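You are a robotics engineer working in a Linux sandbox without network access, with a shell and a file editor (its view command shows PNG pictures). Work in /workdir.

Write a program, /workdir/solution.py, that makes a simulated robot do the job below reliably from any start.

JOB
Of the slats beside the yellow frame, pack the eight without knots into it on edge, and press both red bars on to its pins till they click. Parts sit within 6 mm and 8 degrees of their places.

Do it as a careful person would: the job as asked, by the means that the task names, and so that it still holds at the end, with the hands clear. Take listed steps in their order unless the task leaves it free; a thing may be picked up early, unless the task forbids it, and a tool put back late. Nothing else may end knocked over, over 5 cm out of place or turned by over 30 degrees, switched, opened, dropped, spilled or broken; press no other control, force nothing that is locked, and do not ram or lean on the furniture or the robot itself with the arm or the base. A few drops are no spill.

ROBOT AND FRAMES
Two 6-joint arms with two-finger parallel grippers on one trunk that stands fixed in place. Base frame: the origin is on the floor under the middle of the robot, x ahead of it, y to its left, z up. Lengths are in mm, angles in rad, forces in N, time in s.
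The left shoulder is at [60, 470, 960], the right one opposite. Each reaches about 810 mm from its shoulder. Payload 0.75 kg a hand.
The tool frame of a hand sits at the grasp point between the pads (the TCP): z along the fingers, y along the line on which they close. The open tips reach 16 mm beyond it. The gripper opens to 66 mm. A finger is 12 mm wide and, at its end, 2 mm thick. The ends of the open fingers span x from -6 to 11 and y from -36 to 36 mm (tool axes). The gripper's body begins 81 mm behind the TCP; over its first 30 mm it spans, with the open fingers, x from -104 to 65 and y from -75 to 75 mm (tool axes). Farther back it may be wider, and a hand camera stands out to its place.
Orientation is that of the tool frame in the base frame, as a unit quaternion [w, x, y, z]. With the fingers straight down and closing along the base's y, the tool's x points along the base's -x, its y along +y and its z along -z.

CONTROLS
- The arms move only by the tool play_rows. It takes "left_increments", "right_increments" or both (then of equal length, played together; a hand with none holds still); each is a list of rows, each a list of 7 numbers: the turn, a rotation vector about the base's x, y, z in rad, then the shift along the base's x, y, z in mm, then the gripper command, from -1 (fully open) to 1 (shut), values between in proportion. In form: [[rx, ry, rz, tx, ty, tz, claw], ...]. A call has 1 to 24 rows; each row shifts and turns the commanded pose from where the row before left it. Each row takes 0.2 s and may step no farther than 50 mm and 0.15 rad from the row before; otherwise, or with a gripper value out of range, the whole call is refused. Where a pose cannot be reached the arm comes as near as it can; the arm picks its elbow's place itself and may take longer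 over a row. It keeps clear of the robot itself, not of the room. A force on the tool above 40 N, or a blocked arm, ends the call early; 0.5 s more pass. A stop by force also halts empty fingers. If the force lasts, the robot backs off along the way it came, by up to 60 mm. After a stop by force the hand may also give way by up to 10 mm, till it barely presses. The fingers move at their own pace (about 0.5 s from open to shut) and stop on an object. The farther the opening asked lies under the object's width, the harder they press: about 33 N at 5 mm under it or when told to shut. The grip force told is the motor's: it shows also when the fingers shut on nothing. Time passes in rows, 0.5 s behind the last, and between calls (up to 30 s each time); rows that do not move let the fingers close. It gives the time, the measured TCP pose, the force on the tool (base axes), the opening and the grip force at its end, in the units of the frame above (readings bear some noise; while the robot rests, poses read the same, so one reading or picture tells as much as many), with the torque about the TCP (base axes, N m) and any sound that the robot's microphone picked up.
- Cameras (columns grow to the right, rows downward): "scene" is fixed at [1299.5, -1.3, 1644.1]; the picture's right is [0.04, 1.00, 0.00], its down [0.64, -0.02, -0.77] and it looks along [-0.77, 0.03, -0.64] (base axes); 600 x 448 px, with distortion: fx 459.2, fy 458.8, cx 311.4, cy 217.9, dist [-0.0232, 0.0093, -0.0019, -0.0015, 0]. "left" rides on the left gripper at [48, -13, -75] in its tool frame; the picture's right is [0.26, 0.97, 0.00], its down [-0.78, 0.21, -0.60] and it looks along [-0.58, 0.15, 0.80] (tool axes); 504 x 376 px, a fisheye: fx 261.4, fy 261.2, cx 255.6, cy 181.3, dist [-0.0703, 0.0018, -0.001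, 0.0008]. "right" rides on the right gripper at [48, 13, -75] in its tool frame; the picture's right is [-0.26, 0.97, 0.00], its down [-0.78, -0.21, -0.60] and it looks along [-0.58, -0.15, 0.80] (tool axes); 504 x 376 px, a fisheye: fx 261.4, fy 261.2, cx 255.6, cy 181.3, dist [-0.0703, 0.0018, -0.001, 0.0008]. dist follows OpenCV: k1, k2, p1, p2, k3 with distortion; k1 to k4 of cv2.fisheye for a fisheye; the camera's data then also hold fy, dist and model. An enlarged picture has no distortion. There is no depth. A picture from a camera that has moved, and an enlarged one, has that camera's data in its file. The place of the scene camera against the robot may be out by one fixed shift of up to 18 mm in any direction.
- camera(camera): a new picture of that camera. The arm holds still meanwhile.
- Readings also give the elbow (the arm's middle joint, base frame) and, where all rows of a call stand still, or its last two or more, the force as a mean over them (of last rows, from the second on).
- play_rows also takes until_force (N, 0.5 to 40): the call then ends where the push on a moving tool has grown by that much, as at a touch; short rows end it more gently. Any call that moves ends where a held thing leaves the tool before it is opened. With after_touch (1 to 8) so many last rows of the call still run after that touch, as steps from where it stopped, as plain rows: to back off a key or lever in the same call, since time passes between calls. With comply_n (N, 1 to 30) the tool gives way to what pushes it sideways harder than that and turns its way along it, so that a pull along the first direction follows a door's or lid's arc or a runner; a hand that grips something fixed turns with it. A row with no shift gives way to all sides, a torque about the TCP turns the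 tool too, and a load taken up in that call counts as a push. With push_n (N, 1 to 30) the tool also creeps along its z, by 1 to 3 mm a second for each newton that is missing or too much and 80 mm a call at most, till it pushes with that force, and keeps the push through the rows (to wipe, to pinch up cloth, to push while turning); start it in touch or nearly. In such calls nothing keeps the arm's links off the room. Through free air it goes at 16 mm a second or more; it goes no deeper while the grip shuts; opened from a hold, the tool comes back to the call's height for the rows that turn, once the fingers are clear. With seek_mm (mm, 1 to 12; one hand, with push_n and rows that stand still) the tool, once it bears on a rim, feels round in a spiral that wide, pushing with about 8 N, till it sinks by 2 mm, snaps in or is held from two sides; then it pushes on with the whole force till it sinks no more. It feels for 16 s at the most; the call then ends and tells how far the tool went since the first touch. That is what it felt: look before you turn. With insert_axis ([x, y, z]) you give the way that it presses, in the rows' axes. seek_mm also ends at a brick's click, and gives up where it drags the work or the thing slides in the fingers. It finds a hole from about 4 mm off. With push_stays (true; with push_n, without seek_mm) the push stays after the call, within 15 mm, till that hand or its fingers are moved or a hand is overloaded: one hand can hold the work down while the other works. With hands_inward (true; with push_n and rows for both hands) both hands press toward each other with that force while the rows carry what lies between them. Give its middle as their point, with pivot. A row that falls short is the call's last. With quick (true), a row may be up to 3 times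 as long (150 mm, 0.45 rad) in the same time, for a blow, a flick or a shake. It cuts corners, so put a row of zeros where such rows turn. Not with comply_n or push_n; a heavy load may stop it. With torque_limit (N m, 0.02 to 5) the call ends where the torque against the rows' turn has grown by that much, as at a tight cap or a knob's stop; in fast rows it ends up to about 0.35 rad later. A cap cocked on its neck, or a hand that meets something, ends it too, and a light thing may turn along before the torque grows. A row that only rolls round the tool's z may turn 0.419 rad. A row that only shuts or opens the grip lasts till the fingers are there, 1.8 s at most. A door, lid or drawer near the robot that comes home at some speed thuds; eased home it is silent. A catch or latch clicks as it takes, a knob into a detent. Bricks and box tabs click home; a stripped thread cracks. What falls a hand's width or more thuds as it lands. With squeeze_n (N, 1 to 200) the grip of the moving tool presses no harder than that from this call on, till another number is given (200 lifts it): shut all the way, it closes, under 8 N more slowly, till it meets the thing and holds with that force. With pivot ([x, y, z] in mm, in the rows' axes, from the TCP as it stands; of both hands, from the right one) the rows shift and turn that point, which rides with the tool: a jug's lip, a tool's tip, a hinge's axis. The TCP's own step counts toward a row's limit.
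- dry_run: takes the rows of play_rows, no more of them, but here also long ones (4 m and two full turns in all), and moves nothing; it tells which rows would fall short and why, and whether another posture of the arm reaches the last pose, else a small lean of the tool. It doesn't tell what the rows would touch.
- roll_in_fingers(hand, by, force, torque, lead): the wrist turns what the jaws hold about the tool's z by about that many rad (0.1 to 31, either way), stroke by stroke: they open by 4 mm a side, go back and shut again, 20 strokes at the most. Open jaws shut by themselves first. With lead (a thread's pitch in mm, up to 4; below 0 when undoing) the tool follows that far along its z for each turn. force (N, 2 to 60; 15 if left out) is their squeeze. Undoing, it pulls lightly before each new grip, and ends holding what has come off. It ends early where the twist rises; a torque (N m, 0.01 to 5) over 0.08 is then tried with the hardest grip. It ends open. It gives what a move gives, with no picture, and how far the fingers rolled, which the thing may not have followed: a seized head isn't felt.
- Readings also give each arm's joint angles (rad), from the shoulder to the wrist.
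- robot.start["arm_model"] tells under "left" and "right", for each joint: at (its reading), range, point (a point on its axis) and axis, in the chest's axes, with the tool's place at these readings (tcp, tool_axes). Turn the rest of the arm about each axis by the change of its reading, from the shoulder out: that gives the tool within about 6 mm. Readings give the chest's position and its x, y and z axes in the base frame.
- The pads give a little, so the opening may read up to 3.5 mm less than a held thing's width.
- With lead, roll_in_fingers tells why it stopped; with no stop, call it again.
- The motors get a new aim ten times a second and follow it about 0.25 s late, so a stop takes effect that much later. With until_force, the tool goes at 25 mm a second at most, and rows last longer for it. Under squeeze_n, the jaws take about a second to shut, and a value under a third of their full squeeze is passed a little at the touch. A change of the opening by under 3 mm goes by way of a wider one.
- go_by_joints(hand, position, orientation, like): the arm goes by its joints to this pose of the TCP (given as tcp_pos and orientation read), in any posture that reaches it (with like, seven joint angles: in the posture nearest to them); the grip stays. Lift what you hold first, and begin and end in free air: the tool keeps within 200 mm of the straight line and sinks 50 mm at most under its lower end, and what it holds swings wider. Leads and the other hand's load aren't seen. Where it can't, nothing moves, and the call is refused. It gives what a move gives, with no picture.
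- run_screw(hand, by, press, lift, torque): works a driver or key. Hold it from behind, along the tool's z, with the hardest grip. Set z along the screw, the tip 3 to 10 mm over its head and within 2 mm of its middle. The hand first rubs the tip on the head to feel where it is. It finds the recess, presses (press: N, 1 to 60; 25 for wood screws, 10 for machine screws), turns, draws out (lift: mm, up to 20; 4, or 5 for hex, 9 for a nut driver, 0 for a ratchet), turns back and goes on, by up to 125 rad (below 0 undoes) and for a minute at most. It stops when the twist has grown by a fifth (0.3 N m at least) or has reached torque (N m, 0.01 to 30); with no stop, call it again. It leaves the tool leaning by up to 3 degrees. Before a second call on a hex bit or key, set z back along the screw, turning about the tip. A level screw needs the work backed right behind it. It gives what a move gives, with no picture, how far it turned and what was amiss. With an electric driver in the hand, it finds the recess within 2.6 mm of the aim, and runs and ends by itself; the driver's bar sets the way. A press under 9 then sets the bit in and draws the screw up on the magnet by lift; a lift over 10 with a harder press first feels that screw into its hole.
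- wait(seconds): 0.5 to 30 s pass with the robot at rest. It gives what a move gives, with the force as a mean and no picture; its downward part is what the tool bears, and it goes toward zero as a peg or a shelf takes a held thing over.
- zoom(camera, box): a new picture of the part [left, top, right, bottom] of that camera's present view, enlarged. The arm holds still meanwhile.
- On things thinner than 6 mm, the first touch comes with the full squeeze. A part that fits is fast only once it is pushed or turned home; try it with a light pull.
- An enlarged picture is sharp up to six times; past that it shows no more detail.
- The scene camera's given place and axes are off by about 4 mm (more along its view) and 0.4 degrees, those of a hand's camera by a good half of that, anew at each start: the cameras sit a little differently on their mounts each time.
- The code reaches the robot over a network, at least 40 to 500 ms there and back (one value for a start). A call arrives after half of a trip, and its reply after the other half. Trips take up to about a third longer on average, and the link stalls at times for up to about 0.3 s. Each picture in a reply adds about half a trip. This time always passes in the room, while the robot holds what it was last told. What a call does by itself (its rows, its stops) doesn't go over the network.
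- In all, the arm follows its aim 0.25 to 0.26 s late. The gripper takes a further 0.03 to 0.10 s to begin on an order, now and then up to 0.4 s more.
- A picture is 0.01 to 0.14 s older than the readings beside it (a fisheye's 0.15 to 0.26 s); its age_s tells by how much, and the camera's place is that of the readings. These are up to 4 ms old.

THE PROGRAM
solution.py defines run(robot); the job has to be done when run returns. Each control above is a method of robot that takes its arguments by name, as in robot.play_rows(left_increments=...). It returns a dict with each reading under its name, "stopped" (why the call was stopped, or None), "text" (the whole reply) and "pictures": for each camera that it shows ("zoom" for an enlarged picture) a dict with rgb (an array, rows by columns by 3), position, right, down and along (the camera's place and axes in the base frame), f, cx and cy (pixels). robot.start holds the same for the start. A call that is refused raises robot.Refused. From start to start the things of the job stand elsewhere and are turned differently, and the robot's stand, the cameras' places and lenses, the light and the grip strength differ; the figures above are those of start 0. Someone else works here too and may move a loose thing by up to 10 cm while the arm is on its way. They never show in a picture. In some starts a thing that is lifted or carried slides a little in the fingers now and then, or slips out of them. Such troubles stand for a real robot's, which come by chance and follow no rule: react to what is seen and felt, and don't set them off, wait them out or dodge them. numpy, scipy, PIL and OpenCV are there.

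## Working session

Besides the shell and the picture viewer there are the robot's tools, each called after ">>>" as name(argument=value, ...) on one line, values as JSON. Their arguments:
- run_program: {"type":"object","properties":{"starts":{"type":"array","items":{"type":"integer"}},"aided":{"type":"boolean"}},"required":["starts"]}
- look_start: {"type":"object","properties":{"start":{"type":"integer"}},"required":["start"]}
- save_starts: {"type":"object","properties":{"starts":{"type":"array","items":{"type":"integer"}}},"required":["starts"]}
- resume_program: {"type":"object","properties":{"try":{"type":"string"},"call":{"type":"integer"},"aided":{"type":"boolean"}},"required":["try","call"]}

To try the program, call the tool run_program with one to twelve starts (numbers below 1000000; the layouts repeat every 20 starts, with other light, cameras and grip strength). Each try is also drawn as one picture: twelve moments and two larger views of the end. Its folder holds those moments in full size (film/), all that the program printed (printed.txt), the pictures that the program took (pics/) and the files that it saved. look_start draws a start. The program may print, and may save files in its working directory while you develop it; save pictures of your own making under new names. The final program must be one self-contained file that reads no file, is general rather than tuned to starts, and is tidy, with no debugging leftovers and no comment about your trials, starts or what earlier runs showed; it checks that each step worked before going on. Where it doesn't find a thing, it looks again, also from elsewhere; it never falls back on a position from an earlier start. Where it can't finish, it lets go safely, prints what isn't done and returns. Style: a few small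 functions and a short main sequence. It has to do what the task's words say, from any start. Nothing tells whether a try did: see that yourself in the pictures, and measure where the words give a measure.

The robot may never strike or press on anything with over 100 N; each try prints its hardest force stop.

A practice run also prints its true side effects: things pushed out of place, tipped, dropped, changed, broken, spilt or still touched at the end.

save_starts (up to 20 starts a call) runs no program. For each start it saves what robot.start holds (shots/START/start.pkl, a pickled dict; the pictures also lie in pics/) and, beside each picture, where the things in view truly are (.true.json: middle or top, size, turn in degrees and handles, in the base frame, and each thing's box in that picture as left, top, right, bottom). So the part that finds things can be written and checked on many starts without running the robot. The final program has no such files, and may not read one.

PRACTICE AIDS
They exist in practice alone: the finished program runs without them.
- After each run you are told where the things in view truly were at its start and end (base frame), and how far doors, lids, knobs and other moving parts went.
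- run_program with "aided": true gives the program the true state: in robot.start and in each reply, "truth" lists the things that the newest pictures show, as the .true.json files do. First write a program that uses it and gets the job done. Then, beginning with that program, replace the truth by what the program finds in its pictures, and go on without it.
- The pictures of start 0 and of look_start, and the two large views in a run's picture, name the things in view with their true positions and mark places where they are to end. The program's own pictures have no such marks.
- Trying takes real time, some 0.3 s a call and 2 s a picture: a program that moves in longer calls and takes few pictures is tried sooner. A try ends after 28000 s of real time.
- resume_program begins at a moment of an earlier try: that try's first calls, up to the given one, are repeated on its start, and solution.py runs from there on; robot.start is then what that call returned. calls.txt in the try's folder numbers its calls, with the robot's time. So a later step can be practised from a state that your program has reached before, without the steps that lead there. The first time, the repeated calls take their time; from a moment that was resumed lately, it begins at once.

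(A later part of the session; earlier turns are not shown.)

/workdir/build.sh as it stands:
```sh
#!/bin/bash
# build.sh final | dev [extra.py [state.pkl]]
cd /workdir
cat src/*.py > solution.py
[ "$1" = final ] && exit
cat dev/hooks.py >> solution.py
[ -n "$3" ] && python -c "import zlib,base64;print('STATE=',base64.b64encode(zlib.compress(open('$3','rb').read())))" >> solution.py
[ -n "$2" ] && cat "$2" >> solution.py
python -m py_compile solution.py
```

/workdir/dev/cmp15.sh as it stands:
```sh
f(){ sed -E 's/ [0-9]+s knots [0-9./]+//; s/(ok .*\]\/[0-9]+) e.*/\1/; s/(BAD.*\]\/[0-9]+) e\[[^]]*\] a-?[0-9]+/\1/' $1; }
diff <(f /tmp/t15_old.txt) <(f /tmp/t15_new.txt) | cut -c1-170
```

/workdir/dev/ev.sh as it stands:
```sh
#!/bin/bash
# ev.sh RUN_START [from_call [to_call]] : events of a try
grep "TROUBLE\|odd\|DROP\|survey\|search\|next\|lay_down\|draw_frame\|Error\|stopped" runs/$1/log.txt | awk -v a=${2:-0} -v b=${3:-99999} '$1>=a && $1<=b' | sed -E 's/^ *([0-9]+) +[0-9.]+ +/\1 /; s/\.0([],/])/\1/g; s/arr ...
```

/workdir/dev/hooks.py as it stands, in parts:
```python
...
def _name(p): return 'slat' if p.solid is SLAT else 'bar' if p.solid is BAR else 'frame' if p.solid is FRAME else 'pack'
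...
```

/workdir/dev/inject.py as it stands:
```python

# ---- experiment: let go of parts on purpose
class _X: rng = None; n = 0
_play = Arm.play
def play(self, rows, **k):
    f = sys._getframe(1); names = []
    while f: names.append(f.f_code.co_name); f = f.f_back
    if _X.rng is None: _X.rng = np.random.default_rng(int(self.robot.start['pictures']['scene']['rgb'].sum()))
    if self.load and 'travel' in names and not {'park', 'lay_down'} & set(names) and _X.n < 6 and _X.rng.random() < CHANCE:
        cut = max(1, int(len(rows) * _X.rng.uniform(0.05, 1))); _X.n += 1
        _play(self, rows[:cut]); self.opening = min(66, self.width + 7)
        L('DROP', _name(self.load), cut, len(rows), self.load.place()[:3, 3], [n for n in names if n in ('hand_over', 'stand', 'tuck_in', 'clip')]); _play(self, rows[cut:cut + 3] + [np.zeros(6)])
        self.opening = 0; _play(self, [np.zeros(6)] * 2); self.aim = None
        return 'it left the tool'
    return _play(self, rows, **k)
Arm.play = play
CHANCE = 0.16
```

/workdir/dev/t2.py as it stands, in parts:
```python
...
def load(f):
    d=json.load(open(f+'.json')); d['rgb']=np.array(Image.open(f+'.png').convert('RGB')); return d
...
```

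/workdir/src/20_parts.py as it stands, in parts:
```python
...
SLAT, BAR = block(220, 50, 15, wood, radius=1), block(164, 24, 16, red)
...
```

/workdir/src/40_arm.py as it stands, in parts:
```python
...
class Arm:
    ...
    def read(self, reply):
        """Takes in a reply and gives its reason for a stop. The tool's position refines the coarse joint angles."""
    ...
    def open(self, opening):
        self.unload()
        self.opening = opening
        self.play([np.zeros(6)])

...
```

```bash
cd /workdir
python - <<'E'
s=open('dev/inject.py').read()
s=s.replace("class _X: rng = None; n = 0","class _X: rng = None; n = {'slat': 0, 'bar': 0}")
s=s.replace("and _X.n < 6 and _X.rng.random() < CHANCE:","and _X.n[_name(self.load)] < (3 if self.load.solid is BAR else 4) and _X.rng.random() < (0.25 if 'hand_over' in names else 0.08) * (2.5 if self.load.solid is BAR else 1):")
s=s.replace("_X.n += 1","_X.n[_name(self.load)] += 1").replace("CHANCE = 0.16\n","")
open('dev/inject.py','w').write(s)
E
cat dev/inject.py; rm -rf /tmp/src_034; cp -r src /tmp/src_034; ./build.sh dev dev/inject.py
```

```text
# ---- experiment: let go of parts on purpose
class _X: rng = None; n = {'slat': 0, 'bar': 0}
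_play = Arm.play
def play(self, rows, **k):
    f = sys._getframe(1); names = []
    while f: names.append(f.f_code.co_name); f = f.f_back
    if _X.rng is None: _X.rng = np.random.default_rng(int(self.robot.start['pictures']['scene']['rgb'].sum()))
    if self.load and 'travel' in names and not {'park', 'lay_down'} & set(names) and _X.n[_name(self.load)] < (3 if self.load.solid is BAR else 4) and _X.rng.random() < (0.25 if 'hand_over' in names else 0.08) * (2.5 if self.load.solid is BAR else 1):
        cut = max(1, int(len(rows) * _X.rng.uniform(0.05, 1))); _X.n[_name(self.load)] += 1
        _play(self, rows[:cut]); self.opening = min(66, self.width + 7)
        L('DROP', _name(self.load), cut, len(rows), self.load.place()[:3, 3], [n for n in names if n in ('hand_over', 'stand', 'tuck_in', 'clip')]); _play(self, rows[cut:cut + 3] + [np.zeros(6)])
        self.opening = 0; _play(self, [np.zeros(6)] * 2); self.aim = None
        return 'it left the tool'
    return _play(self, rows, **k)
Arm.play = play
```

>>> run_program(starts=[240,241,243,244,245,247,250,251,253,254,256,259], aided=true)

```text
start 240: the program ran to its end; ended at 1753 s after 922 calls; force stops 0; side effects: none; picture: runs/034_start240/film.png
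truly, at the start (base frame, mm): pack frame middle [504.0, 97.0, 840.0], turned -95.0 degrees; clean short slat middle [560.0, 239.0, 807.0], turned -2.0 degrees; clean short slat middle [524.0, 321.0, 807.0], turned 1.0 degrees; clean short slat middle [541.0, 464.0, 807.0], turned -4.0 degrees; clean short slat middle [486.0, 554.0, 807.0], turned 1.0 degrees; clean short slat middle [480.0, -57.0, 807.0], turned -3.0 degrees; clean short slat middle [502.0, -218.0, 807.0], turned 4.0 degrees; clean short slat middle [505.0, -294.0, 807.0], turned 1.0 degrees; clean short slat middle [485.0, -380.0, 807.0], turned -10.0 degrees; keeper bar middle [454.0, 647.0, 808.0], turned -18.0 degrees; keeper bar middle [518.0, -496.0, 808.0], turned 10.0 degrees; knotty short slat middle [503.0, -130.0, 807.0], turned 1.0 degrees
truly, at the end (base frame, mm): pack frame middle [476.0, 188.0, 840.0], turned -95.0 degrees; clean short slat middle [472.0, 134.0, 841.0], turned 175.0 degrees; clean short slat middle [471.0, 149.0, 841.0], turned 175.0 degrees; clean short slat middle [474.0, 164.0, 841.0], turned -5.0 degrees; clean short slat middle [477.0, 194.0, 841.0], turned -5.0 degrees; clean short slat middle [475.0, 179.0, 841.0], turned -5.0 degrees; clean short slat middle [479.0, 209.0, 841.0], turned -5.0 degrees; clean short slat middle [479.0, 224.0, 841.0], turned -5.0 degrees; clean short slat middle [479.0, 239.0, 841.0], turned -5.0 degrees; keeper bar middle [543.0, 182.0, 875.0], turned 85.0 degrees; keeper bar middle [408.0, 194.0, 875.0], turned 85.0 degrees; knotty short slat middle [504.0, 392.0, 807.0], turned 0.0 degrees; knotty short slat middle [503.0, -130.0, 807.0], turned 1.0 degrees
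truly, parts that move: meter on key slides from 0 (shut) to 2 (open) mm: -0 at the start, -0 to -0 on the way, -0 at the end
A step failed: a part slipped out of the left hand.
A step failed: a part slipped out of the left hand.
A step failed: a part slipped out of the right hand.
A step failed: a part slipped out of the right hand.
A step failed: a part slipped out of the right hand.
A step failed: a part slipped out of the right hand.

start 241: the program ran to its end; ended at 1432 s after 603 calls; force stops 0; side effects: clean on the floor; picture: runs/034_start241/film.png
truly, at the start (base frame, mm): pack frame middle [460.0, 77.0, 840.0], turned -89.0 degrees; clean short slat middle [444.0, 222.0, 807.0], turned 6.0 degrees; clean short slat middle [437.0, 313.0, 807.0], turned 2.0 degrees; clean short slat middle [426.0, 474.0, 807.0], turned 1.0 degrees; clean short slat middle [434.0, 541.0, 807.0], turned 0.0 degrees; clean short slat middle [424.0, -49.0, 807.0], turned -2.0 degrees; clean short slat middle [416.0, -207.0, 807.0], turned 6.0 degrees; clean short slat middle [402.0, -292.0, 807.0], turned -3.0 degrees; clean short slat middle [382.0, -387.0, 807.0], turned 5.0 degrees; keeper bar middle [453.0, 623.0, 808.0], turned 171.0 degrees; keeper bar middle [365.0, -473.0, 808.0], turned -163.0 degrees; knotty short slat middle [403.0, -130.0, 807.0], turned 1.0 degrees; meter on key middle [578.0, -170.0, 825.0], slid to -0.0 (shut 0.0, open 2.0); knotty short slat middle [404.0, 392.0, 807.0], turned 0.0 degrees; rubber stamp middle [580.0, -260.0, 839.0], turned -82.0 degrees; moisture meter middle [610.0, -170.0, 813.0], turned -90.0 degrees
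truly, at the end (base frame, mm): pack frame middle [458.0, -38.0, 840.0], turned -133.0 degrees; clean short slat middle [421.0, -77.0, 841.0], turned 136.0 degrees; clean short slat middle [467.0, -28.0, 823.0], turned 133.0 degrees; clean short slat middle [426.0, 474.0, 807.0], turned 1.0 degrees; clean short slat middle [434.0, 541.0, 807.0], turned 0.0 degrees; clean short slat middle [432.0, -66.0, 841.0], turned 136.0 degrees; clean short slat middle [436.0, -641.0, 7.0], turned -175.0 degrees; clean short slat middle [403.0, -303.0, 807.0], turned 5.0 degrees; clean short slat middle [380.0, -355.0, 807.0], turned 5.0 degrees; keeper bar middle [453.0, 623.0, 808.0], turned 171.0 degrees; keeper bar middle [365.0, -473.0, 808.0], turned -163.0 degrees; knotty short slat middle [404.0, 392.0, 807.0], turned 0.0 degrees; knotty short slat middle [385.0, -157.0, 807.0], turned -13.0 degrees; rubber stamp middle [580.0, -260.0, 839.0], turned -82.0 degrees; sanding block middle [600.0, -485.0, 815.0], turned -6.0 degrees; ink pad middle [620.0, -370.0, 808.0], turned -90.0 degrees
truly, parts that move: meter on key slides from 0 (shut) to 2 (open) mm: -0 at the start, -0 to -0 on the way, -0 at the end
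A step failed: a part slipped out of the left hand.
A step failed: a part slipped out of the left hand.
A step failed: the left arm does not reach.
A step failed: a part is not where it was expected.
A step failed: a part is not where it was expected.
A step failed: the right hand shut to 0 mm, not 50.
A step failed: the right hand shut to 0 mm, not 50.
Not done: only 3 of 8 slats are packed and 0 of 2 bars are on.

start 243: the program ran to its end; ended at 1886 s after 1059 calls; force stops 0; side effects: none; picture: runs/034_start243/film.png
truly, at the start (base frame, mm): pack frame middle [514.0, 32.0, 840.0], turned -92.0 degrees; clean short slat middle [547.0, 175.0, 807.0], turned -8.0 degrees; clean short slat middle [538.0, 261.0, 807.0], turned -2.0 degrees; clean short slat middle [506.0, 412.0, 807.0], turned -1.0 degrees; clean short slat middle [515.0, 504.0, 807.0], turned 5.0 degrees; clean short slat middle [536.0, -104.0, 807.0], turned -4.0 degrees; clean short slat middle [520.0, -268.0, 807.0], turned -1.0 degrees; clean short slat middle [485.0, -353.0, 807.0], turned 0.0 degrees; clean short slat middle [504.0, -434.0, 807.0], turned 1.0 degrees; keeper bar middle [570.0, 573.0, 808.0], turned -2.0 degrees; keeper bar middle [489.0, -562.0, 808.0], turned -64.0 degrees; knotty short slat middle [503.0, 342.0, 807.0], turned 0.0 degrees; knotty short slat middle [503.0, -180.0, 807.0], turned 1.0 degrees
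truly, at the end (base frame, mm): pack frame middle [485.0, 125.0, 840.0], turned -94.0 degrees; clean short slat middle [483.0, 70.0, 841.0], turned 176.0 degrees; clean short slat middle [484.0, 85.0, 841.0], turned 176.0 degrees; clean short slat middle [484.0, 100.0, 841.0], turned -4.0 degrees; clean short slat middle [486.0, 130.0, 841.0], turned -4.0 degrees; clean short slat middle [484.0, 115.0, 841.0], turned -4.0 degrees; clean short slat middle [487.0, 145.0, 841.0], turned -4.0 degrees; clean short slat middle [488.0, 160.0, 841.0], turned -4.0 degrees; clean short slat middle [486.0, 176.0, 841.0], turned -4.0 degrees; keeper bar middle [553.0, 120.0, 875.0], turned -94.0 degrees; keeper bar middle [417.0, 129.0, 875.0], turned 86.0 degrees; knotty short slat middle [503.0, 342.0, 807.0], turned 0.0 degrees; knotty short slat middle [503.0, -180.0, 807.0], turned 1.0 degrees
truly, parts that move: meter on key slides from 0 (shut) to 2 (open) mm: -0 at the start, -0 to -0 on the way, -0 at the end
A step failed: a part is not where it was expected.
A step failed: a part slipped out of the right hand.
A step failed: a part slipped out of the right hand.
A step failed: a part slipped out of the right hand.
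A step failed: a part slipped out of the left hand.
A step failed: a part slipped out of the right hand.
A step failed: a part slipped out of the left hand.
A step failed: a part slipped out of the right hand.

start 244: the program ran to its end; ended at 1953 s after 1009 calls; force stops 0; side effects: none; picture: runs/034_start244/film.png
truly, at the start (base frame, mm): pack frame middle [359.0, 75.0, 840.0], turned -91.0 degrees; clean short slat middle [396.0, 208.0, 807.0], turned 3.0 degrees; clean short slat middle [361.0, 295.0, 807.0], turned 4.0 degrees; clean short slat middle [328.0, 487.0, 807.0], turned -2.0 degrees; clean short slat middle [354.0, 556.0, 807.0], turned 0.0 degrees; clean short slat middle [387.0, -51.0, 807.0], turned -3.0 degrees; clean short slat middle [354.0, -223.0, 807.0], turned -2.0 degrees; clean short slat middle [333.0, -296.0, 807.0], turned 1.0 degrees; clean short slat middle [345.0, -366.0, 807.0], turned 0.0 degrees; keeper bar middle [388.0, 658.0, 808.0], turned -28.0 degrees; keeper bar middle [334.0, -490.0, 808.0], turned 84.0 degrees; knotty short slat middle [353.0, -130.0, 807.0], turned 1.0 degrees; meter on key middle [528.0, -170.0, 825.0], slid to -0.0 (shut 0.0, open 2.0); rubber stamp middle [530.0, -260.0, 839.0], turned -82.0 degrees; moisture meter middle [560.0, -170.0, 813.0], turned -90.0 degrees; ink pad middle [570.0, -370.0, 808.0], turned -90.0 degrees
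truly, at the end (base frame, mm): pack frame middle [359.0, 75.0, 840.0], turned -91.0 degrees; clean short slat middle [357.0, 20.0, 841.0], turned -1.0 degrees; clean short slat middle [358.0, 35.0, 841.0], turned 179.0 degrees; clean short slat middle [359.0, 80.0, 841.0], turned 179.0 degrees; clean short slat middle [359.0, 111.0, 841.0], turned 179.0 degrees; clean short slat middle [359.0, 50.0, 841.0], turned -1.0 degrees; clean short slat middle [358.0, 65.0, 841.0], turned -1.0 degrees; clean short slat middle [359.0, 95.0, 841.0], turned -1.0 degrees; clean short slat middle [359.0, 126.0, 841.0], turned 0.0 degrees; keeper bar middle [427.0, 74.0, 875.0], turned 89.0 degrees; keeper bar middle [291.0, 75.0, 875.0], turned 90.0 degrees; knotty short slat middle [353.0, 392.0, 807.0], turned 0.0 degrees; knotty short slat middle [355.0, -135.0, 807.0], turned 3.0 degrees; rubber stamp middle [530.0, -260.0, 839.0], turned -82.0 degrees; ink pad middle [570.0, -370.0, 808.0], turned -90.0 degrees; sanding block middle [550.0, -485.0, 815.0], turned -6.0 degrees
truly, parts that move: meter on key slides from 0 (shut) to 2 (open) mm: -0 at the start, -0 to -0 on the way, -0 at the end
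A step failed: a part slipped out of the left hand.
A step failed: a part slipped out of the right hand.
A step failed: a part is not where it was expected.
A step failed: a part is not where it was expected.
A step failed: a part is not where it was expected.
A step failed: a part slipped out of the right hand.
A step failed: a part slipped out of the right hand.
A step failed: a part slipped out of the right hand.

start 245: the program ran to its end; ended at 3171 s after 1365 calls; force stops 0; side effects: none; picture: runs/034_start245/film.png
truly, at the start (base frame, mm): pack frame middle [529.0, 79.0, 840.0], turned -87.0 degrees; clean short slat middle [513.0, 228.0, 807.0], turned -1.0 degrees; clean short slat middle [509.0, 310.0, 807.0], turned 4.0 degrees; clean short slat middle [490.0, 463.0, 807.0], turned 2.0 degrees; clean short slat middle [484.0, 553.0, 807.0], turned 5.0 degrees; clean short slat middle [505.0, -48.0, 807.0], turned 0.0 degrees; clean short slat middle [512.0, -224.0, 807.0], turned -1.0 degrees; clean short slat middle [518.0, -297.0, 807.0], turned -2.0 degrees; clean short slat middle [502.0, -376.0, 807.0], turned 0.0 degrees; keeper bar middle [470.0, 647.0, 808.0], turned -19.0 degrees; keeper bar middle [550.0, -509.0, 808.0], turned -123.0 degrees; knotty short slat middle [503.0, -130.0, 807.0], turned 1.0 degrees; knotty short slat middle [503.0, 392.0, 807.0], turned 0.0 degrees
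truly, at the end (base frame, mm): pack frame middle [484.0, 170.0, 840.0], turned -88.0 degrees; clean short slat middle [485.0, 116.0, 841.0], turned -178.0 degrees; clean short slat middle [486.0, 131.0, 841.0], turned -178.0 degrees; clean short slat middle [483.0, 161.0, 841.0], turned 2.0 degrees; clean short slat middle [486.0, 176.0, 841.0], turned 2.0 degrees; clean short slat middle [485.0, 146.0, 841.0], turned 2.0 degrees; clean short slat middle [482.0, 191.0, 841.0], turned 2.0 degrees; clean short slat middle [484.0, 206.0, 841.0], turned 2.0 degrees; clean short slat middle [482.0, 223.0, 841.0], turned 1.0 degrees; keeper bar middle [552.0, 172.0, 875.0], turned -88.0 degrees; keeper bar middle [416.0, 168.0, 875.0], turned 92.0 degrees; knotty short slat middle [503.0, 392.0, 807.0], turned 0.0 degrees; knotty short slat middle [501.0, -134.0, 807.0], turned -2.0 degrees
truly, parts that move: meter on key slides from 0 (shut) to 2 (open) mm: -0 at the start, -0 to -0 on the way, -0 at the end
A step failed: a part slipped out of the right hand.
A step failed: a part slipped out of the left hand.
A step failed: a part slipped out of the right hand.
A step failed: a part slipped out of the right hand.
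A step failed: a part slipped out of the left hand.
A step failed: a part slipped out of the right hand.
A step failed: the next part is not found.
A step failed: the next part is not found.
A step failed: the next part is not found.
A step failed: the next part is not found.
A step failed: the next part is not found.

start 247: the program ran to its end; ended at 1761 s after 918 calls; force stops 0; side effects: none; picture: runs/034_start247/film.png
truly, at the start (base frame, mm): pack frame middle [525.0, 101.0, 840.0], turned -90.0 degrees; clean short slat middle [538.0, 228.0, 807.0], turned -1.0 degrees; clean short slat middle [483.0, 305.0, 807.0], turned 2.0 degrees; clean short slat middle [519.0, 486.0, 807.0], turned 0.0 degrees; clean short slat middle [488.0, 557.0, 807.0], turned -2.0 degrees; clean short slat middle [592.0, -42.0, 807.0], turned -6.0 degrees; clean short slat middle [491.0, -226.0, 807.0], turned 0.0 degrees; clean short slat middle [505.0, -294.0, 807.0], turned 1.0 degrees; clean short slat middle [494.0, -366.0, 807.0], turned 1.0 degrees; keeper bar middle [470.0, 654.0, 808.0], turned -14.0 degrees; keeper bar middle [497.0, -496.0, 808.0], turned -26.0 degrees; knotty short slat middle [503.0, -130.0, 807.0], turned 1.0 degrees; meter on key middle [678.0, -170.0, 825.0], slid to -0.0 (shut 0.0, open 2.0); rubber stamp middle [680.0, -260.0, 839.0], turned -82.0 degrees
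truly, at the end (base frame, mm): pack frame middle [478.0, 173.0, 840.0], turned -88.0 degrees; clean short slat middle [479.0, 119.0, 841.0], turned -178.0 degrees; clean short slat middle [478.0, 134.0, 841.0], turned -178.0 degrees; clean short slat middle [478.0, 164.0, 841.0], turned -178.0 degrees; clean short slat middle [477.0, 179.0, 841.0], turned -178.0 degrees; clean short slat middle [480.0, 149.0, 841.0], turned 2.0 degrees; clean short slat middle [478.0, 194.0, 841.0], turned 2.0 degrees; clean short slat middle [476.0, 209.0, 841.0], turned 2.0 degrees; clean short slat middle [474.0, 225.0, 841.0], turned 2.0 degrees; keeper bar middle [546.0, 176.0, 875.0], turned -88.0 degrees; keeper bar middle [410.0, 171.0, 875.0], turned 92.0 degrees; knotty short slat middle [503.0, 392.0, 807.0], turned 0.0 degrees; knotty short slat middle [503.0, -130.0, 807.0], turned 1.0 degrees
truly, parts that move: meter on key slides from 0 (shut) to 2 (open) mm: -0 at the start, -0 to -0 on the way, -0 at the end
A step failed: a part slipped out of the left hand.
A step failed: a part slipped out of the left hand.
A step failed: a part slipped out of the right hand.
A step failed: a part slipped out of the right hand.

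start 250: the program ran to its end; ended at 2192 s after 1146 calls; force stops 0; side effects: clean was dropped, not set down; clean was dropped, not set down; keeper was dropped, not set down; picture: runs/034_start250/film.png
truly, at the start (base frame, mm): pack frame middle [610.0, 93.0, 840.0], turned -94.0 degrees; clean short slat middle [582.0, 238.0, 807.0], turned -2.0 degrees; clean short slat middle [540.0, 317.0, 807.0], turned 1.0 degrees; clean short slat middle [534.0, 458.0, 807.0], turned 0.0 degrees; clean short slat middle [559.0, 540.0, 807.0], turned -3.0 degrees; clean short slat middle [546.0, -54.0, 807.0], turned -4.0 degrees; clean short slat middle [559.0, -216.0, 807.0], turned 5.0 degrees; clean short slat middle [555.0, -294.0, 807.0], turned 1.0 degrees; clean short slat middle [556.0, -385.0, 807.0], turned -1.0 degrees; keeper bar middle [595.0, 659.0, 808.0], turned -20.0 degrees; keeper bar middle [510.0, -468.0, 808.0], turned -165.0 degrees; knotty short slat middle [553.0, -130.0, 807.0], turned 1.0 degrees
truly, at the end (base frame, mm): pack frame middle [546.0, 166.0, 840.0], turned -85.0 degrees; clean short slat middle [552.0, 112.0, 841.0], turned -175.0 degrees; clean short slat middle [551.0, 127.0, 841.0], turned -175.0 degrees; clean short slat middle [547.0, 157.0, 841.0], turned 5.0 degrees; clean short slat middle [546.0, 172.0, 841.0], turned -175.0 degrees; clean short slat middle [550.0, 142.0, 841.0], turned 5.0 degrees; clean short slat middle [545.0, 187.0, 841.0], turned 5.0 degrees; clean short slat middle [543.0, 202.0, 841.0], turned 5.0 degrees; clean short slat middle [542.0, 217.0, 841.0], turned 5.0 degrees; keeper bar middle [614.0, 172.0, 875.0], turned -85.0 degrees; keeper bar middle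 [478.0, 161.0, 875.0], turned -85.0 degrees; knotty short slat middle [553.0, 392.0, 807.0], turned 0.0 degrees
truly, parts that move: meter on key slides from 0 (shut) to 2 (open) mm: -0 at the start, -0 to -0 on the way, -0 at the end
A step failed: a part slipped out of the left hand.
A step failed: a part slipped out of the left hand.
A step failed: a part slipped out of the left hand.
A step failed: a part slipped out of the right hand.
A step failed: a part slipped out of the right hand.
A step failed: a part slipped out of the right hand.
A step failed: a part slipped out of the right hand.
A step failed: a part is not where it was expected.

start 251: the program ran to its end; ended at 1864 s after 1046 calls; force stops 0; side effects: none; picture: runs/034_start251/film.png
truly, at the start (base frame, mm): pack frame middle [558.0, -13.0, 840.0], turned -90.0 degrees; clean short slat middle [590.0, 135.0, 807.0], turned -1.0 degrees; clean short slat middle [627.0, 218.0, 807.0], turned 2.0 degrees; clean short slat middle [576.0, 358.0, 807.0], turned 1.0 degrees; clean short slat middle [536.0, 449.0, 807.0], turned -1.0 degrees; clean short slat middle [596.0, -150.0, 807.0], turned 3.0 degrees; clean short slat middle [547.0, -317.0, 807.0], turned 4.0 degrees; clean short slat middle [547.0, -395.0, 807.0], turned -3.0 degrees; clean short slat middle [536.0, -471.0, 807.0], turned 0.0 degrees; keeper bar middle [506.0, 541.0, 808.0], turned -7.0 degrees; keeper bar middle [510.0, -601.0, 808.0], turned 66.0 degrees; knotty short slat middle [553.0, 292.0, 807.0], turned 0.0 degrees; knotty short slat middle [553.0, -230.0, 807.0], turned 1.0 degrees
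truly, at the end (base frame, mm): pack frame middle [524.0, -104.0, 840.0], turned -89.0 degrees; clean short slat middle [526.0, -80.0, 841.0], turned -179.0 degrees; clean short slat middle [527.0, -125.0, 841.0], turned 1.0 degrees; clean short slat middle [523.0, -140.0, 841.0], turned 1.0 degrees; clean short slat middle [524.0, -155.0, 841.0], turned 1.0 degrees; clean short slat middle [525.0, -50.0, 841.0], turned 1.0 degrees; clean short slat middle [524.0, -65.0, 841.0], turned -179.0 degrees; clean short slat middle [525.0, -95.0, 841.0], turned -179.0 degrees; clean short slat middle [524.0, -110.0, 841.0], turned 1.0 degrees; keeper bar middle [456.0, -106.0, 875.0], turned -89.0 degrees; keeper bar middle [592.0, -103.0, 875.0], turned -89.0 degrees; knotty short slat middle [553.0, 292.0, 807.0], turned 0.0 degrees; knotty short slat middle [553.0, -230.0, 807.0], turned 1.0 degrees
truly, parts that move: meter on key slides from 0 (shut) to 2 (open) mm: -0 at the start, -0 to -0 on the way, -0 at the end
A step failed: a part slipped out of the left hand.
A step failed: a part slipped out of the left hand.
A step failed: a part slipped out of the left hand.
A step failed: a part slipped out of the right hand.
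A step failed: a part is not where it was expected.
A step failed: a part slipped out of the right hand.

start 253: the program ran to its end; ended at 1278 s after 579 calls; force stops 0; side effects: none; picture: runs/034_start253/film.png
truly, at the start (base frame, mm): pack frame middle [543.0, 0.0, 840.0], turned -89.0 degrees; clean short slat middle [486.0, 124.0, 807.0], turned -1.0 degrees; clean short slat middle [521.0, 212.0, 807.0], turned 5.0 degrees; clean short slat middle [497.0, 375.0, 807.0], turned -3.0 degrees; clean short slat middle [490.0, 461.0, 807.0], turned 2.0 degrees; clean short slat middle [496.0, -144.0, 807.0], turned -8.0 degrees; clean short slat middle [520.0, -314.0, 807.0], turned -1.0 degrees; clean short slat middle [507.0, -389.0, 807.0], turned -4.0 degrees; clean short slat middle [517.0, -480.0, 807.0], turned -2.0 degrees; keeper bar middle [460.0, 572.0, 808.0], turned 21.0 degrees; keeper bar middle [499.0, -558.0, 808.0], turned 164.0 degrees; knotty short slat middle [503.0, -230.0, 807.0], turned 1.0 degrees; meter on key middle [678.0, -270.0, 825.0], slid to -0.0 (shut 0.0, open 2.0); rubber stamp middle [680.0, -360.0, 839.0], turned -82.0 degrees; knotty short slat middle [503.0, 292.0, 807.0], turned 0.0 degrees; moisture meter middle [710.0, -270.0, 813.0], turned -90.0 degrees
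truly, at the end (base frame, mm): pack frame middle [495.0, -88.0, 840.0], turned -96.0 degrees; clean short slat middle [485.0, 121.0, 807.0], turned -2.0 degrees; clean short slat middle [521.0, 213.0, 807.0], turned 4.0 degrees; clean short slat middle [497.0, 375.0, 807.0], turned -3.0 degrees; clean short slat middle [490.0, 461.0, 807.0], turned 2.0 degrees; clean short slat middle [500.0, -68.0, 823.0], turned 174.0 degrees; clean short slat middle [508.0, 58.0, 847.0], turned -98.0 degrees; clean short slat middle [508.0, -356.0, 825.0], turned 180.0 degrees; clean short slat middle [517.0, -480.0, 807.0], turned -2.0 degrees; keeper bar middle [460.0, 572.0, 808.0], turned 21.0 degrees; keeper bar middle [499.0, -558.0, 808.0], turned 164.0 degrees; knotty short slat middle [503.0, 292.0, 807.0], turned 0.0 degrees; knotty short slat middle [503.0, -230.0, 807.0], turned 1.0 degrees
truly, parts that move: meter on key slides from 0 (shut) to 2 (open) mm: -0 at the start, -0 to -0 on the way, -0 at the end
A step failed: a part slipped out of the right hand.
A step failed: a part is not where it was expected.
A step failed: a part slipped out of the left hand.
A step failed: a part slipped out of the left hand.
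A step failed: a part slipped out of the right hand.
A step failed: a part is not where it was expected.
A step failed: a part is not where it was expected.
A step failed: a part is not where it was expected.
Not done: only 1 of 8 slats are packed and 0 of 2 bars are on.

start 254: the program ran to its end; ended at 2073 s after 655 calls; force stops 0; side effects: none; picture: runs/034_start254/film.png
truly, at the start (base frame, mm): pack frame middle [553.0, 90.0, 840.0], turned -92.0 degrees; clean short slat middle [590.0, 228.0, 807.0], turned -8.0 degrees; clean short slat middle [516.0, 320.0, 807.0], turned -2.0 degrees; clean short slat middle [518.0, 478.0, 807.0], turned 0.0 degrees; clean short slat middle [525.0, 549.0, 807.0], turned -2.0 degrees; clean short slat middle [490.0, -55.0, 807.0], turned -4.0 degrees; clean short slat middle [509.0, -214.0, 807.0], turned -6.0 degrees; clean short slat middle [504.0, -301.0, 807.0], turned -3.0 degrees; clean short slat middle [514.0, -377.0, 807.0], turned 0.0 degrees; keeper bar middle [459.0, 650.0, 808.0], turned -13.0 degrees; keeper bar middle [501.0, -518.0, 808.0], turned 147.0 degrees; knotty short slat middle [503.0, -130.0, 807.0], turned 1.0 degrees
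truly, at the end (base frame, mm): pack frame middle [473.0, 61.0, 840.0], turned -116.0 degrees; clean short slat middle [513.0, -163.0, 822.0], turned -77.0 degrees; clean short slat middle [569.0, -190.0, 830.0], turned -78.0 degrees; clean short slat middle [513.0, 232.0, 810.0], turned -90.0 degrees; clean short slat middle [524.0, 556.0, 807.0], turned 2.0 degrees; clean short slat middle [471.0, -81.0, 807.0], turned -3.0 degrees; clean short slat middle [509.0, -214.0, 807.0], turned -6.0 degrees; clean short slat middle [448.0, 13.0, 841.0], turned -26.0 degrees; clean short slat middle [514.0, -377.0, 807.0], turned 0.0 degrees; keeper bar middle [459.0, 650.0, 808.0], turned -13.0 degrees; keeper bar middle [501.0, -518.0, 808.0], turned 147.0 degrees; knotty short slat middle [504.0, 392.0, 807.0], turned 0.0 degrees; knotty short slat middle [502.0, -139.0, 807.0], turned -4.0 degrees
truly, parts that move: meter on key slides from 0 (shut) to 2 (open) mm: -0 at the start, -0 to -0 on the way, -0 at the end
A step failed: a part slipped out of the right hand.
A step failed: the left hand shut to 0 mm, not 50.
A step failed: a part slipped out of the left hand.
A step failed: a part slipped out of the right hand.
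A step failed: the left hand shut to 0 mm, not 50.
A step failed: a part is not where it was expected.
A step failed: a part slipped out of the left hand.
A step failed: a part is not where it was expected.
A step failed: the right arm does not reach.
A step failed: the right arm does not reach.
A step failed: the right arm does not reach.
Not done: only 1 of 8 slats are packed and 0 of 2 bars are on.

start 256: the program ran to its end; ended at 1799 s after 989 calls; force stops 0; side effects: none; picture: runs/034_start256/film.png
truly, at the start (base frame, mm): pack frame middle [546.0, -60.0, 840.0], turned -96.0 degrees; clean short slat middle [584.0, 78.0, 807.0], turned -2.0 degrees; clean short slat middle [535.0, 173.0, 807.0], turned -2.0 degrees; clean short slat middle [488.0, 336.0, 807.0], turned 0.0 degrees; clean short slat middle [518.0, 418.0, 807.0], turned 1.0 degrees; clean short slat middle [486.0, -211.0, 807.0], turned -1.0 degrees; clean short slat middle [479.0, -356.0, 807.0], turned 0.0 degrees; clean short slat middle [486.0, -431.0, 807.0], turned 1.0 degrees; clean short slat middle [502.0, -507.0, 807.0], turned -4.0 degrees; keeper bar middle [501.0, 490.0, 808.0], turned 2.0 degrees; keeper bar middle [500.0, -627.0, 808.0], turned 50.0 degrees; knotty short slat middle [503.0, -280.0, 807.0], turned 1.0 degrees; knotty short slat middle [503.0, 242.0, 807.0], turned 0.0 degrees; meter on key middle [678.0, -320.0, 825.0], slid to -0.0 (shut 0.0, open 2.0)
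truly, at the end (base frame, mm): pack frame middle [482.0, -131.0, 840.0], turned -99.0 degrees; clean short slat middle [487.0, -107.0, 841.0], turned -9.0 degrees; clean short slat middle [482.0, -137.0, 841.0], turned -9.0 degrees; clean short slat middle [476.0, -166.0, 841.0], turned -9.0 degrees; clean short slat middle [473.0, -182.0, 841.0], turned -9.0 degrees; clean short slat middle [491.0, -77.0, 841.0], turned 171.0 degrees; clean short slat middle [489.0, -92.0, 841.0], turned -9.0 degrees; clean short slat middle [485.0, -122.0, 841.0], turned -9.0 degrees; clean short slat middle [478.0, -152.0, 841.0], turned -9.0 degrees; keeper bar middle [415.0, -121.0, 875.0], turned 81.0 degrees; keeper bar middle [549.0, -142.0, 875.0], turned 81.0 degrees; knotty short slat middle [503.0, -280.0, 807.0], turned 1.0 degrees; knotty short slat middle [503.0, 242.0, 807.0], turned 0.0 degrees
truly, parts that move: meter on key slides from 0 (shut) to 2 (open) mm: -0 at the start, -0 to -0 on the way, -0 at the end
A step failed: a part slipped out of the right hand.
A step failed: a part slipped out of the right hand.
A step failed: a part slipped out of the right hand.
A step failed: a part slipped out of the left hand.
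A step failed: the left hand shut to 0 mm, not 50.
A step failed: a part slipped out of the right hand.

start 259: the program ran to its end; ended at 2054 s after 1003 calls; force stops 0; side effects: none; picture: runs/034_start259/film.png
truly, at the start (base frame, mm): pack frame middle [517.0, 90.0, 840.0], turned -91.0 degrees; clean short slat middle [490.0, 220.0, 807.0], turned -5.0 degrees; clean short slat middle [586.0, 315.0, 807.0], turned -3.0 degrees; clean short slat middle [484.0, 474.0, 807.0], turned -5.0 degrees; clean short slat middle [477.0, 571.0, 807.0], turned 1.0 degrees; clean short slat middle [490.0, -47.0, 807.0], turned 1.0 degrees; clean short slat middle [486.0, -222.0, 807.0], turned -1.0 degrees; clean short slat middle [500.0, -297.0, 807.0], turned 3.0 degrees; clean short slat middle [502.0, -376.0, 807.0], turned 0.0 degrees; keeper bar middle [526.0, 644.0, 808.0], turned -169.0 degrees; keeper bar middle [524.0, -469.0, 808.0], turned -30.0 degrees; knotty short slat middle [503.0, -130.0, 807.0], turned 1.0 degrees; meter on key middle [678.0, -170.0, 825.0], slid to -0.0 (shut 0.0, open 2.0); rubber stamp middle [680.0, -260.0, 839.0], turned -82.0 degrees; moisture meter middle [710.0, -170.0, 813.0], turned -90.0 degrees; ink pad middle [720.0, -370.0, 808.0], turned -90.0 degrees
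truly, at the end (base frame, mm): pack frame middle [489.0, 160.0, 840.0], turned -87.0 degrees; clean short slat middle [493.0, 106.0, 841.0], turned -177.0 degrees; clean short slat middle [490.0, 121.0, 841.0], turned -177.0 degrees; clean short slat middle [489.0, 151.0, 841.0], turned 3.0 degrees; clean short slat middle [489.0, 166.0, 841.0], turned 3.0 degrees; clean short slat middle [488.0, 136.0, 841.0], turned 3.0 degrees; clean short slat middle [488.0, 181.0, 841.0], turned 3.0 degrees; clean short slat middle [487.0, 196.0, 841.0], turned 3.0 degrees; clean short slat middle [485.0, 212.0, 841.0], turned 3.0 degrees; keeper bar middle [557.0, 164.0, 875.0], turned 93.0 degrees; keeper bar middle [421.0, 156.0, 875.0], turned 93.0 degrees; knotty short slat middle [504.0, 390.0, 807.0], turned 1.0 degrees; knotty short slat middle [503.0, -130.0, 807.0], turned 0.0 degrees
truly, parts that move: meter on key slides from 0 (shut) to 2 (open) mm: -0 at the start, -0 to -0 on the way, -0 at the end
A step failed: a part slipped out of the right hand.
A step failed: a part slipped out of the left hand.
A step failed: a part slipped out of the left hand.
A step failed: a part slipped out of the left hand.
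A step failed: a part is not where it was expected.
A step failed: a part slipped out of the left hand.
```

```bash
cd /workdir && ./build.sh final; grep -c DROP runs/034*/log.txt | tr '\n' ' '; for s in 241 253 254; do echo "=== $s"; dev/ev.sh 034_start$s; done
```

```text
runs/034_start240/log.txt:6 runs/034_start241/log.txt:2 runs/034_start243/log.txt:5 runs/034_start244/log.txt:5 runs/034_start245/log.txt:6 runs/034_start247/log.txt:4 runs/034_start250/log.txt:7 runs/034_start251/log.txt:5 runs/034_start253/log.txt:4 runs/034_start254/log.txt:3 runs/034_start256/log.txt:4 runs/034_start259/log.txt:5 === 241
38 survey [8, 2, 2] [461.6 83.2 809.2] 1.1
38 next slat [446.3 228.8 817. ] 5 0 
130 next slat [427.3 -43.2 817. ] -2 0 
199 next slat [438.8 320.2 816.9] 2 0 
285 next slat [ 419.4 -200.1 816.6] 6 0 
317 DROP slat 11 19 [453.3 19.5 933.8] ['stand']
319 TROUBLE pack a part slipped out of the left hand
320 odd cle[459, 85, 823]/-178/0 cle[461, 101, 838]/-7/0
s67:10 346 odd cle[459, 85, 823]/-178/0 cle[461, 101, 838]/-7/0
346 survey [5, 2, 2] [461.9 83. 809.3] 1.1
346 next slat [470.5 107.6 837.8] -7 4 
361 DROP slat 19 20 [ 476. -125.3 914.7] ['hand_over', 'stand']
363 TROUBLE hand_over a part slipped out of the left hand
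364 odd cle[467, -28, 823]/133/0 cle[482, -111, 873]/-32/0
s-155:18 391 odd cle[467, -28, 823]/133/0 cle[482, -111, 873]/-32/0
391 survey [5, 2, 2] [459.3 -31.5 809.1] -43.2
391 next slat [ 484.3 -104.6 881.5] -32 1 
407 == draw_frame_near 3 [-40. 140.] 11
408 TROUBLE pack the left arm does not reach ('r', ([ 406.4, -196.7, 924.4]))
409 odd cle[467, -28, 823]/133/0 cle[483, -251, 907]/-32/1
414 == lay_down 3 right
s-556:0 s-686:0 s-426:19 s-296:36 452 odd cle[467, -28, 823]/133/0 cle[436, -641, 7]/-175/0
452 survey [5, 2, 2] [458.9 -31.4 808.8] -43.2
452 next slat [ 378.3 -371.5 837.2] 5 7 
462 TROUBLE pick a part is not where it was expected
463 odd cle[467, -28, 823]/133/0 cle[436, -641, 7]/-175/0
s-419:18 s-549:5 s-289:43 495 odd cle[467, -28, 823]/133/0 cle[436, -641, 7]/-175/0
495 survey [5, 2, 2] [458.7 -31.4 808.6] -43.2
495 next slat [ 378.6 -371.5 837.3] 5 7 
509 TROUBLE pick a part is not where it was expected
510 odd cle[467, -28, 823]/133/0 cle[436, -641, 7]/-175/0
s-374:17 s-504:8 s-244:33 542 odd cle[467, -28, 823]/133/0 cle[436, -641, 7]/-175/0
542 survey [5, 2, 2] [458.6 -31.3 808.4] -43.2
542 next slat [ 378.4 -371. 838.2] 5 7 
556 TROUBLE pick the right hand shut to 0 mm, not 50
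557 odd cle[467, -28, 823]/133/0 cle[436, -641, 7]/-175/0
s-329:35 580 odd cle[467, -28, 823]/133/0 cle[436, -641, 7]/-175/0
580 survey [4, 2, 2] [458.4 -31.3 808.3] -43.2
580 next slat [ 396.8 -273.9 823.6] 0 8 
593 TROUBLE pick the right hand shut to 0 mm, not 50
594 odd cle[467, -28, 823]/133/0 cle[436, -641, 7]/-175/0
=== 253
38 survey [8, 2, 2] [550.5 -3.3 802.7] 1.4
38 next slat [ 504.5 -148.1 810.1] -8 0 
52 DROP slat 14 24 [511.8 -34.6 948.2] ['hand_over', 'stand']
54 TROUBLE hand_over a part slipped out of the right hand
55 odd cle[506, -13, 849]/23/88
s6:11 82 odd cle[506, -13, 849]/23/88
82 survey [8, 2, 2] [550.2 -3.2 802.5] 1.5
82 next slat [511.6 -16.4 850.8] 23 88 
116 == draw_frame_near 0 [ -40. -100.] -11
121 look015 draw_frame_near r 429/481 475/517 ends 93/102 cam [ 0.1 -0.2 -0.1 -0.7 0. 1.1] frame[ 0. 0. -0. 0.2 -0. 0.1]
134 look016 draw_frame_near r 470/535 435/542 ends 103/109 cam [-0. -0. -4.1 2.7 -5.5 0. ] frame[ 0. -0. 4. -7.1 10.9 0.7]
196 survey [7, 2, 2] [502.4 -92.1 802.7] -6.0
196 next slat [ 529.4 -319.1 810.4] -1 0 
203 TROUBLE pick a part is not where it was expected
224 survey [7, 2, 2] [502.6 -92.2 802.9] -6.0
224 next slat [ 496.7 -297.1 810.6] 0 0 
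265 DROP slat 2 19 [523.4 55.8 927. ] ['hand_over', 'stand']
267 TROUBLE hand_over a part slipped out of the left hand
268 odd cle[498, 72, 837]/-63/93
s62:18 295 odd cle[498, 72, 837]/-63/93
295 survey [7, 2, 2] [502.6 -92.2 802.9] -6.0
295 next slat [505.9 67.3 840.1] -63 87 
312 DROP slat 15 26 [516.1 63. 934.7] ['hand_over', 'stand']
314 TROUBLE hand_over a part slipped out of the left hand
315 odd cle[511, 81, 861]/-100/92
s103:6 s-27:0 s233:18 s-157:4 s363:30 s-287:12 365 odd cle[511, 81, 861]/-100/92
365 survey [6, 3, 2] [502.8 -92.3 803. ] -6.0
365 next slat [ 508.8 -390.5 828.2] -4 9 
382 DROP slat 16 33 [ 520.3 -206.8 916. ] ['hand_over', 'stand']
384 TROUBLE hand_over a part slipped out of the right hand
385 odd cle[511, 81, 861]/-100/92 cle[528, -294, 817]/24/172
s-177:10 411 odd cle[511, 81, 861]/-100/92 cle[528, -294, 817]/24/172
411 survey [5, 2, 2] [502.8 -92.3 803.2] -6.0
411 next slat [ 533.9 -298.1 816.8] 25 7 
466 TROUBLE pack a part is not where it was expected ('r', ([501.7, -66.3, 937.5]))
467 odd cle[500, -68, 823]/174/180 cle[508, 58, 847]/-98/90 cle[496, -60, 912]/173/90
472 == lay_down 1 right
s-308:19 496 odd cle[500, -68, 823]/174/180 cle[508, 58, 847]/-98/90 cle[508, -302, 825]/179/90
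496 survey [5, 2, 2] [502.8 -92.3 803.1] -5.9
496 next slat [ 514.1 -307.1 825.4] -1 90 
517 TROUBLE pack a part is not where it was expected ('r', ([500.3, -65.3, 936. ]))
518 odd cle[500, -68, 823]/174/180 cle[508, 58, 847]/-98/90 cle[498, -61, 912]/174/90
523 == lay_down 1 right
s-315:20 547 odd cle[500, -68, 823]/174/180 cle[508, 58, 847]/-98/90 cle[511, -356, 825]/180/90
547 survey [5, 2, 2] [502.8 -92.4 803. ] -5.9
547 next slat [ 516.6 -361.1 825.5] 0 89 
564 TROUBLE pack a part is not where it was expected ('r', ([503.1, -66.2, 939.8]))
565 odd cle[500, -68, 823]/174/180 cle[508, 58, 847]/-98/90 cle[499, -61, 913]/174/90
570 == lay_down 1 right
=== 254
38 survey [8, 2, 2] [555.4 94.7 805.5] -1.8
38 next slat [594.2 233.6 813. ] -8 0 
71 == draw_frame_near 0 [-40. 80.] 11
76 look012 draw_frame_near l 338/381 547/616 ends 83/84 cam [ 0.1 0.2 -0.2 -0.9 -0.6 -0.5] frame[-0. -0. 0. 0. 0.1 0.1]
88 look013 draw_frame_near l 336/362 683/775 ends 110/112 cam [ 0.1 -0.1 5. -1.4 4.6 0.1] frame[-0. -0. -5.1 -4.8 -8.3 0.4]
91 DROP slat 13 31 [535.1 -88.8 953.9] ['hand_over', 'stand']
93 TROUBLE hand_over a part slipped out of the right hand
94 odd cle[529, -91, 822]/-96/0
s-82:16 s-212:53 s48:2 s-342:40 s178:18 s-472:12 s308:24 150 odd cle[529, -91, 822]/-96/0
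150 survey [8, 2, 2] [510.4 166.3 805.6] 4.5
150 next slat [513. 326.9 838.2] -2 16 
165 TROUBLE pick the left hand shut to 0 mm, not 50
166 odd cle[529, -91, 822]/-96/0
s330:38 s200:23 s460:46 s70:4 s590:26 s-60:21 s-190:42 s-320:46 s-450:18 s-580:0 234 odd cle[529, -91, 822]/-96/0
234 survey [7, 2, 2] [510.6 166.4 805.9] 4.5
234 next slat [520.5 308.1 815.7] -5 0 
248 DROP slat 15 31 [522.9 163.4 949.6] ['hand_over', 'stand']
250 TROUBLE hand_over a part slipped out of the left hand
251 odd cle[529, -91, 822]/-96/0 cle[548, 171, 827]/-39/8
s164:3 278 odd cle[529, -91, 822]/-96/0 cle[548, 171, 827]/-39/8
278 survey [7, 2, 2] [510.6 166.4 806.1] 4.5
278 next slat [552.1 177.1 833. ] -39 9 
313 DROP slat 2 21 [526.5 -77.6 926.8] ['hand_over', 'stand']
315 TROUBLE hand_over a part slipped out of the right hand
316 odd cle[531, -90, 822]/-95/0 cle[571, -105, 832]/-128/18
s-115:16 343 odd cle[531, -90, 822]/-95/0 cle[571, -105, 832]/-128/18
343 survey [5, 2, 2] [510.8 166.4 806.3] 4.5
343 next slat [ 511.5 -289.1 823.3] -3 12 
s112:0 s-18:0 s242:0 s-148:19 s372:9 s-278:33 s502:35 445 odd cle[531, -90, 822]/-95/0 cle[572, -105, 832]/-128/18
445 survey [5, 2, 2] [510.8 166.5 806.3] 4.5
445 next slat [514.7 485. 837.5] 0 18 
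459 TROUBLE pick the left hand shut to 0 mm, not 50
460 odd cle[531, -90, 822]/-95/0 cle[572, -105, 832]/-128/18
s485:37 484 odd cle[531, -90, 822]/-95/0 cle[572, -105, 832]/-128/18
484 survey [4, 2, 2] [510.8 166.5 806.3] 4.5
484 next slat [519.4 501.2 821.1] 3 3 
506 TROUBLE hand_over a part is not where it was expected ('l', ([516.4, 38.1, 932.5]))
507 odd cle[513, -163, 822]/-77/0 cle[570, -190, 830]/-79/19 cle[568, -31, 866]/-55/45
512 == lay_down 1 left
514 REPLY play_rows ['stopped in row 19 (left hand): the held thing left the tool; the commanded pose ']
514 TROUBLE lay_down a part slipped out of the left hand
515 odd cle[513, -163, 822]/-77/0 cle[569, -190, 830]/-78/18 cle[513, 163, 816]/-88/7
s301:0 s171:13 544 odd cle[513, -163, 822]/-77/0 cle[569, -190, 830]/-78/18 cle[513, 163, 816]/-88/7
544 survey [4, 2, 2] [475.5 66.4 806.2] -26.2
544 next slat [515.8 168.2 819.4] -88 6 
551 TROUBLE pick a part is not where it was expected
552 odd cle[513, -163, 822]/-77/0 cle[569, -190, 830]/-78/18 cle[513, 232, 810]/-90/2
s124:2 s-6:6 s254:5 s-136:8 594 odd cle[513, -163, 822]/-77/0 cle[569, -190, 830]/-78/18 cle[513, 232, 810]/-90/2
594 survey [6, 1, 2] [475.5 66.4 806.1] -26.1
594 next slat [ 572.4 -185.9 835.6] -78 17 
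594 TROUBLE pick the right arm does not reach
595 odd cle[513, -163, 822]/-77/0 cle[569, -190, 830]/-78/18 cle[513, 232, 810]/-90/2
s-186:3 620 odd cle[513, -163, 822]/-77/0 cle[569, -190, 830]/-78/18 cle[513, 232, 810]/-90/2
620 survey [5, 1, 2] [475.4 66.4 806. ] -26.1
620 next slat [ 572.5 -185.7 836.1] 102 17 
620 TROUBLE pick the right arm does not reach
621 odd cle[513, -163, 822]/-77/0 cle[569, -190, 830]/-78/18 cle[513, 232, 810]/-90/2
s-141:9 646 odd cle[513, -163, 822]/-77/0 cle[569, -190, 830]/-78/18 cle[513, 232, 810]/-90/2
646 survey [5, 1, 2] [475.4 66.4 805.9] -26.2
646 next slat [ 572.4 -186. 835.6] -78 16 
646 TROUBLE pick the right arm does not reach
647 odd cle[513, -163, 822]/-77/0 cle[569, -190, 830]/-78/18 cle[513, 232, 810]/-90/2
```

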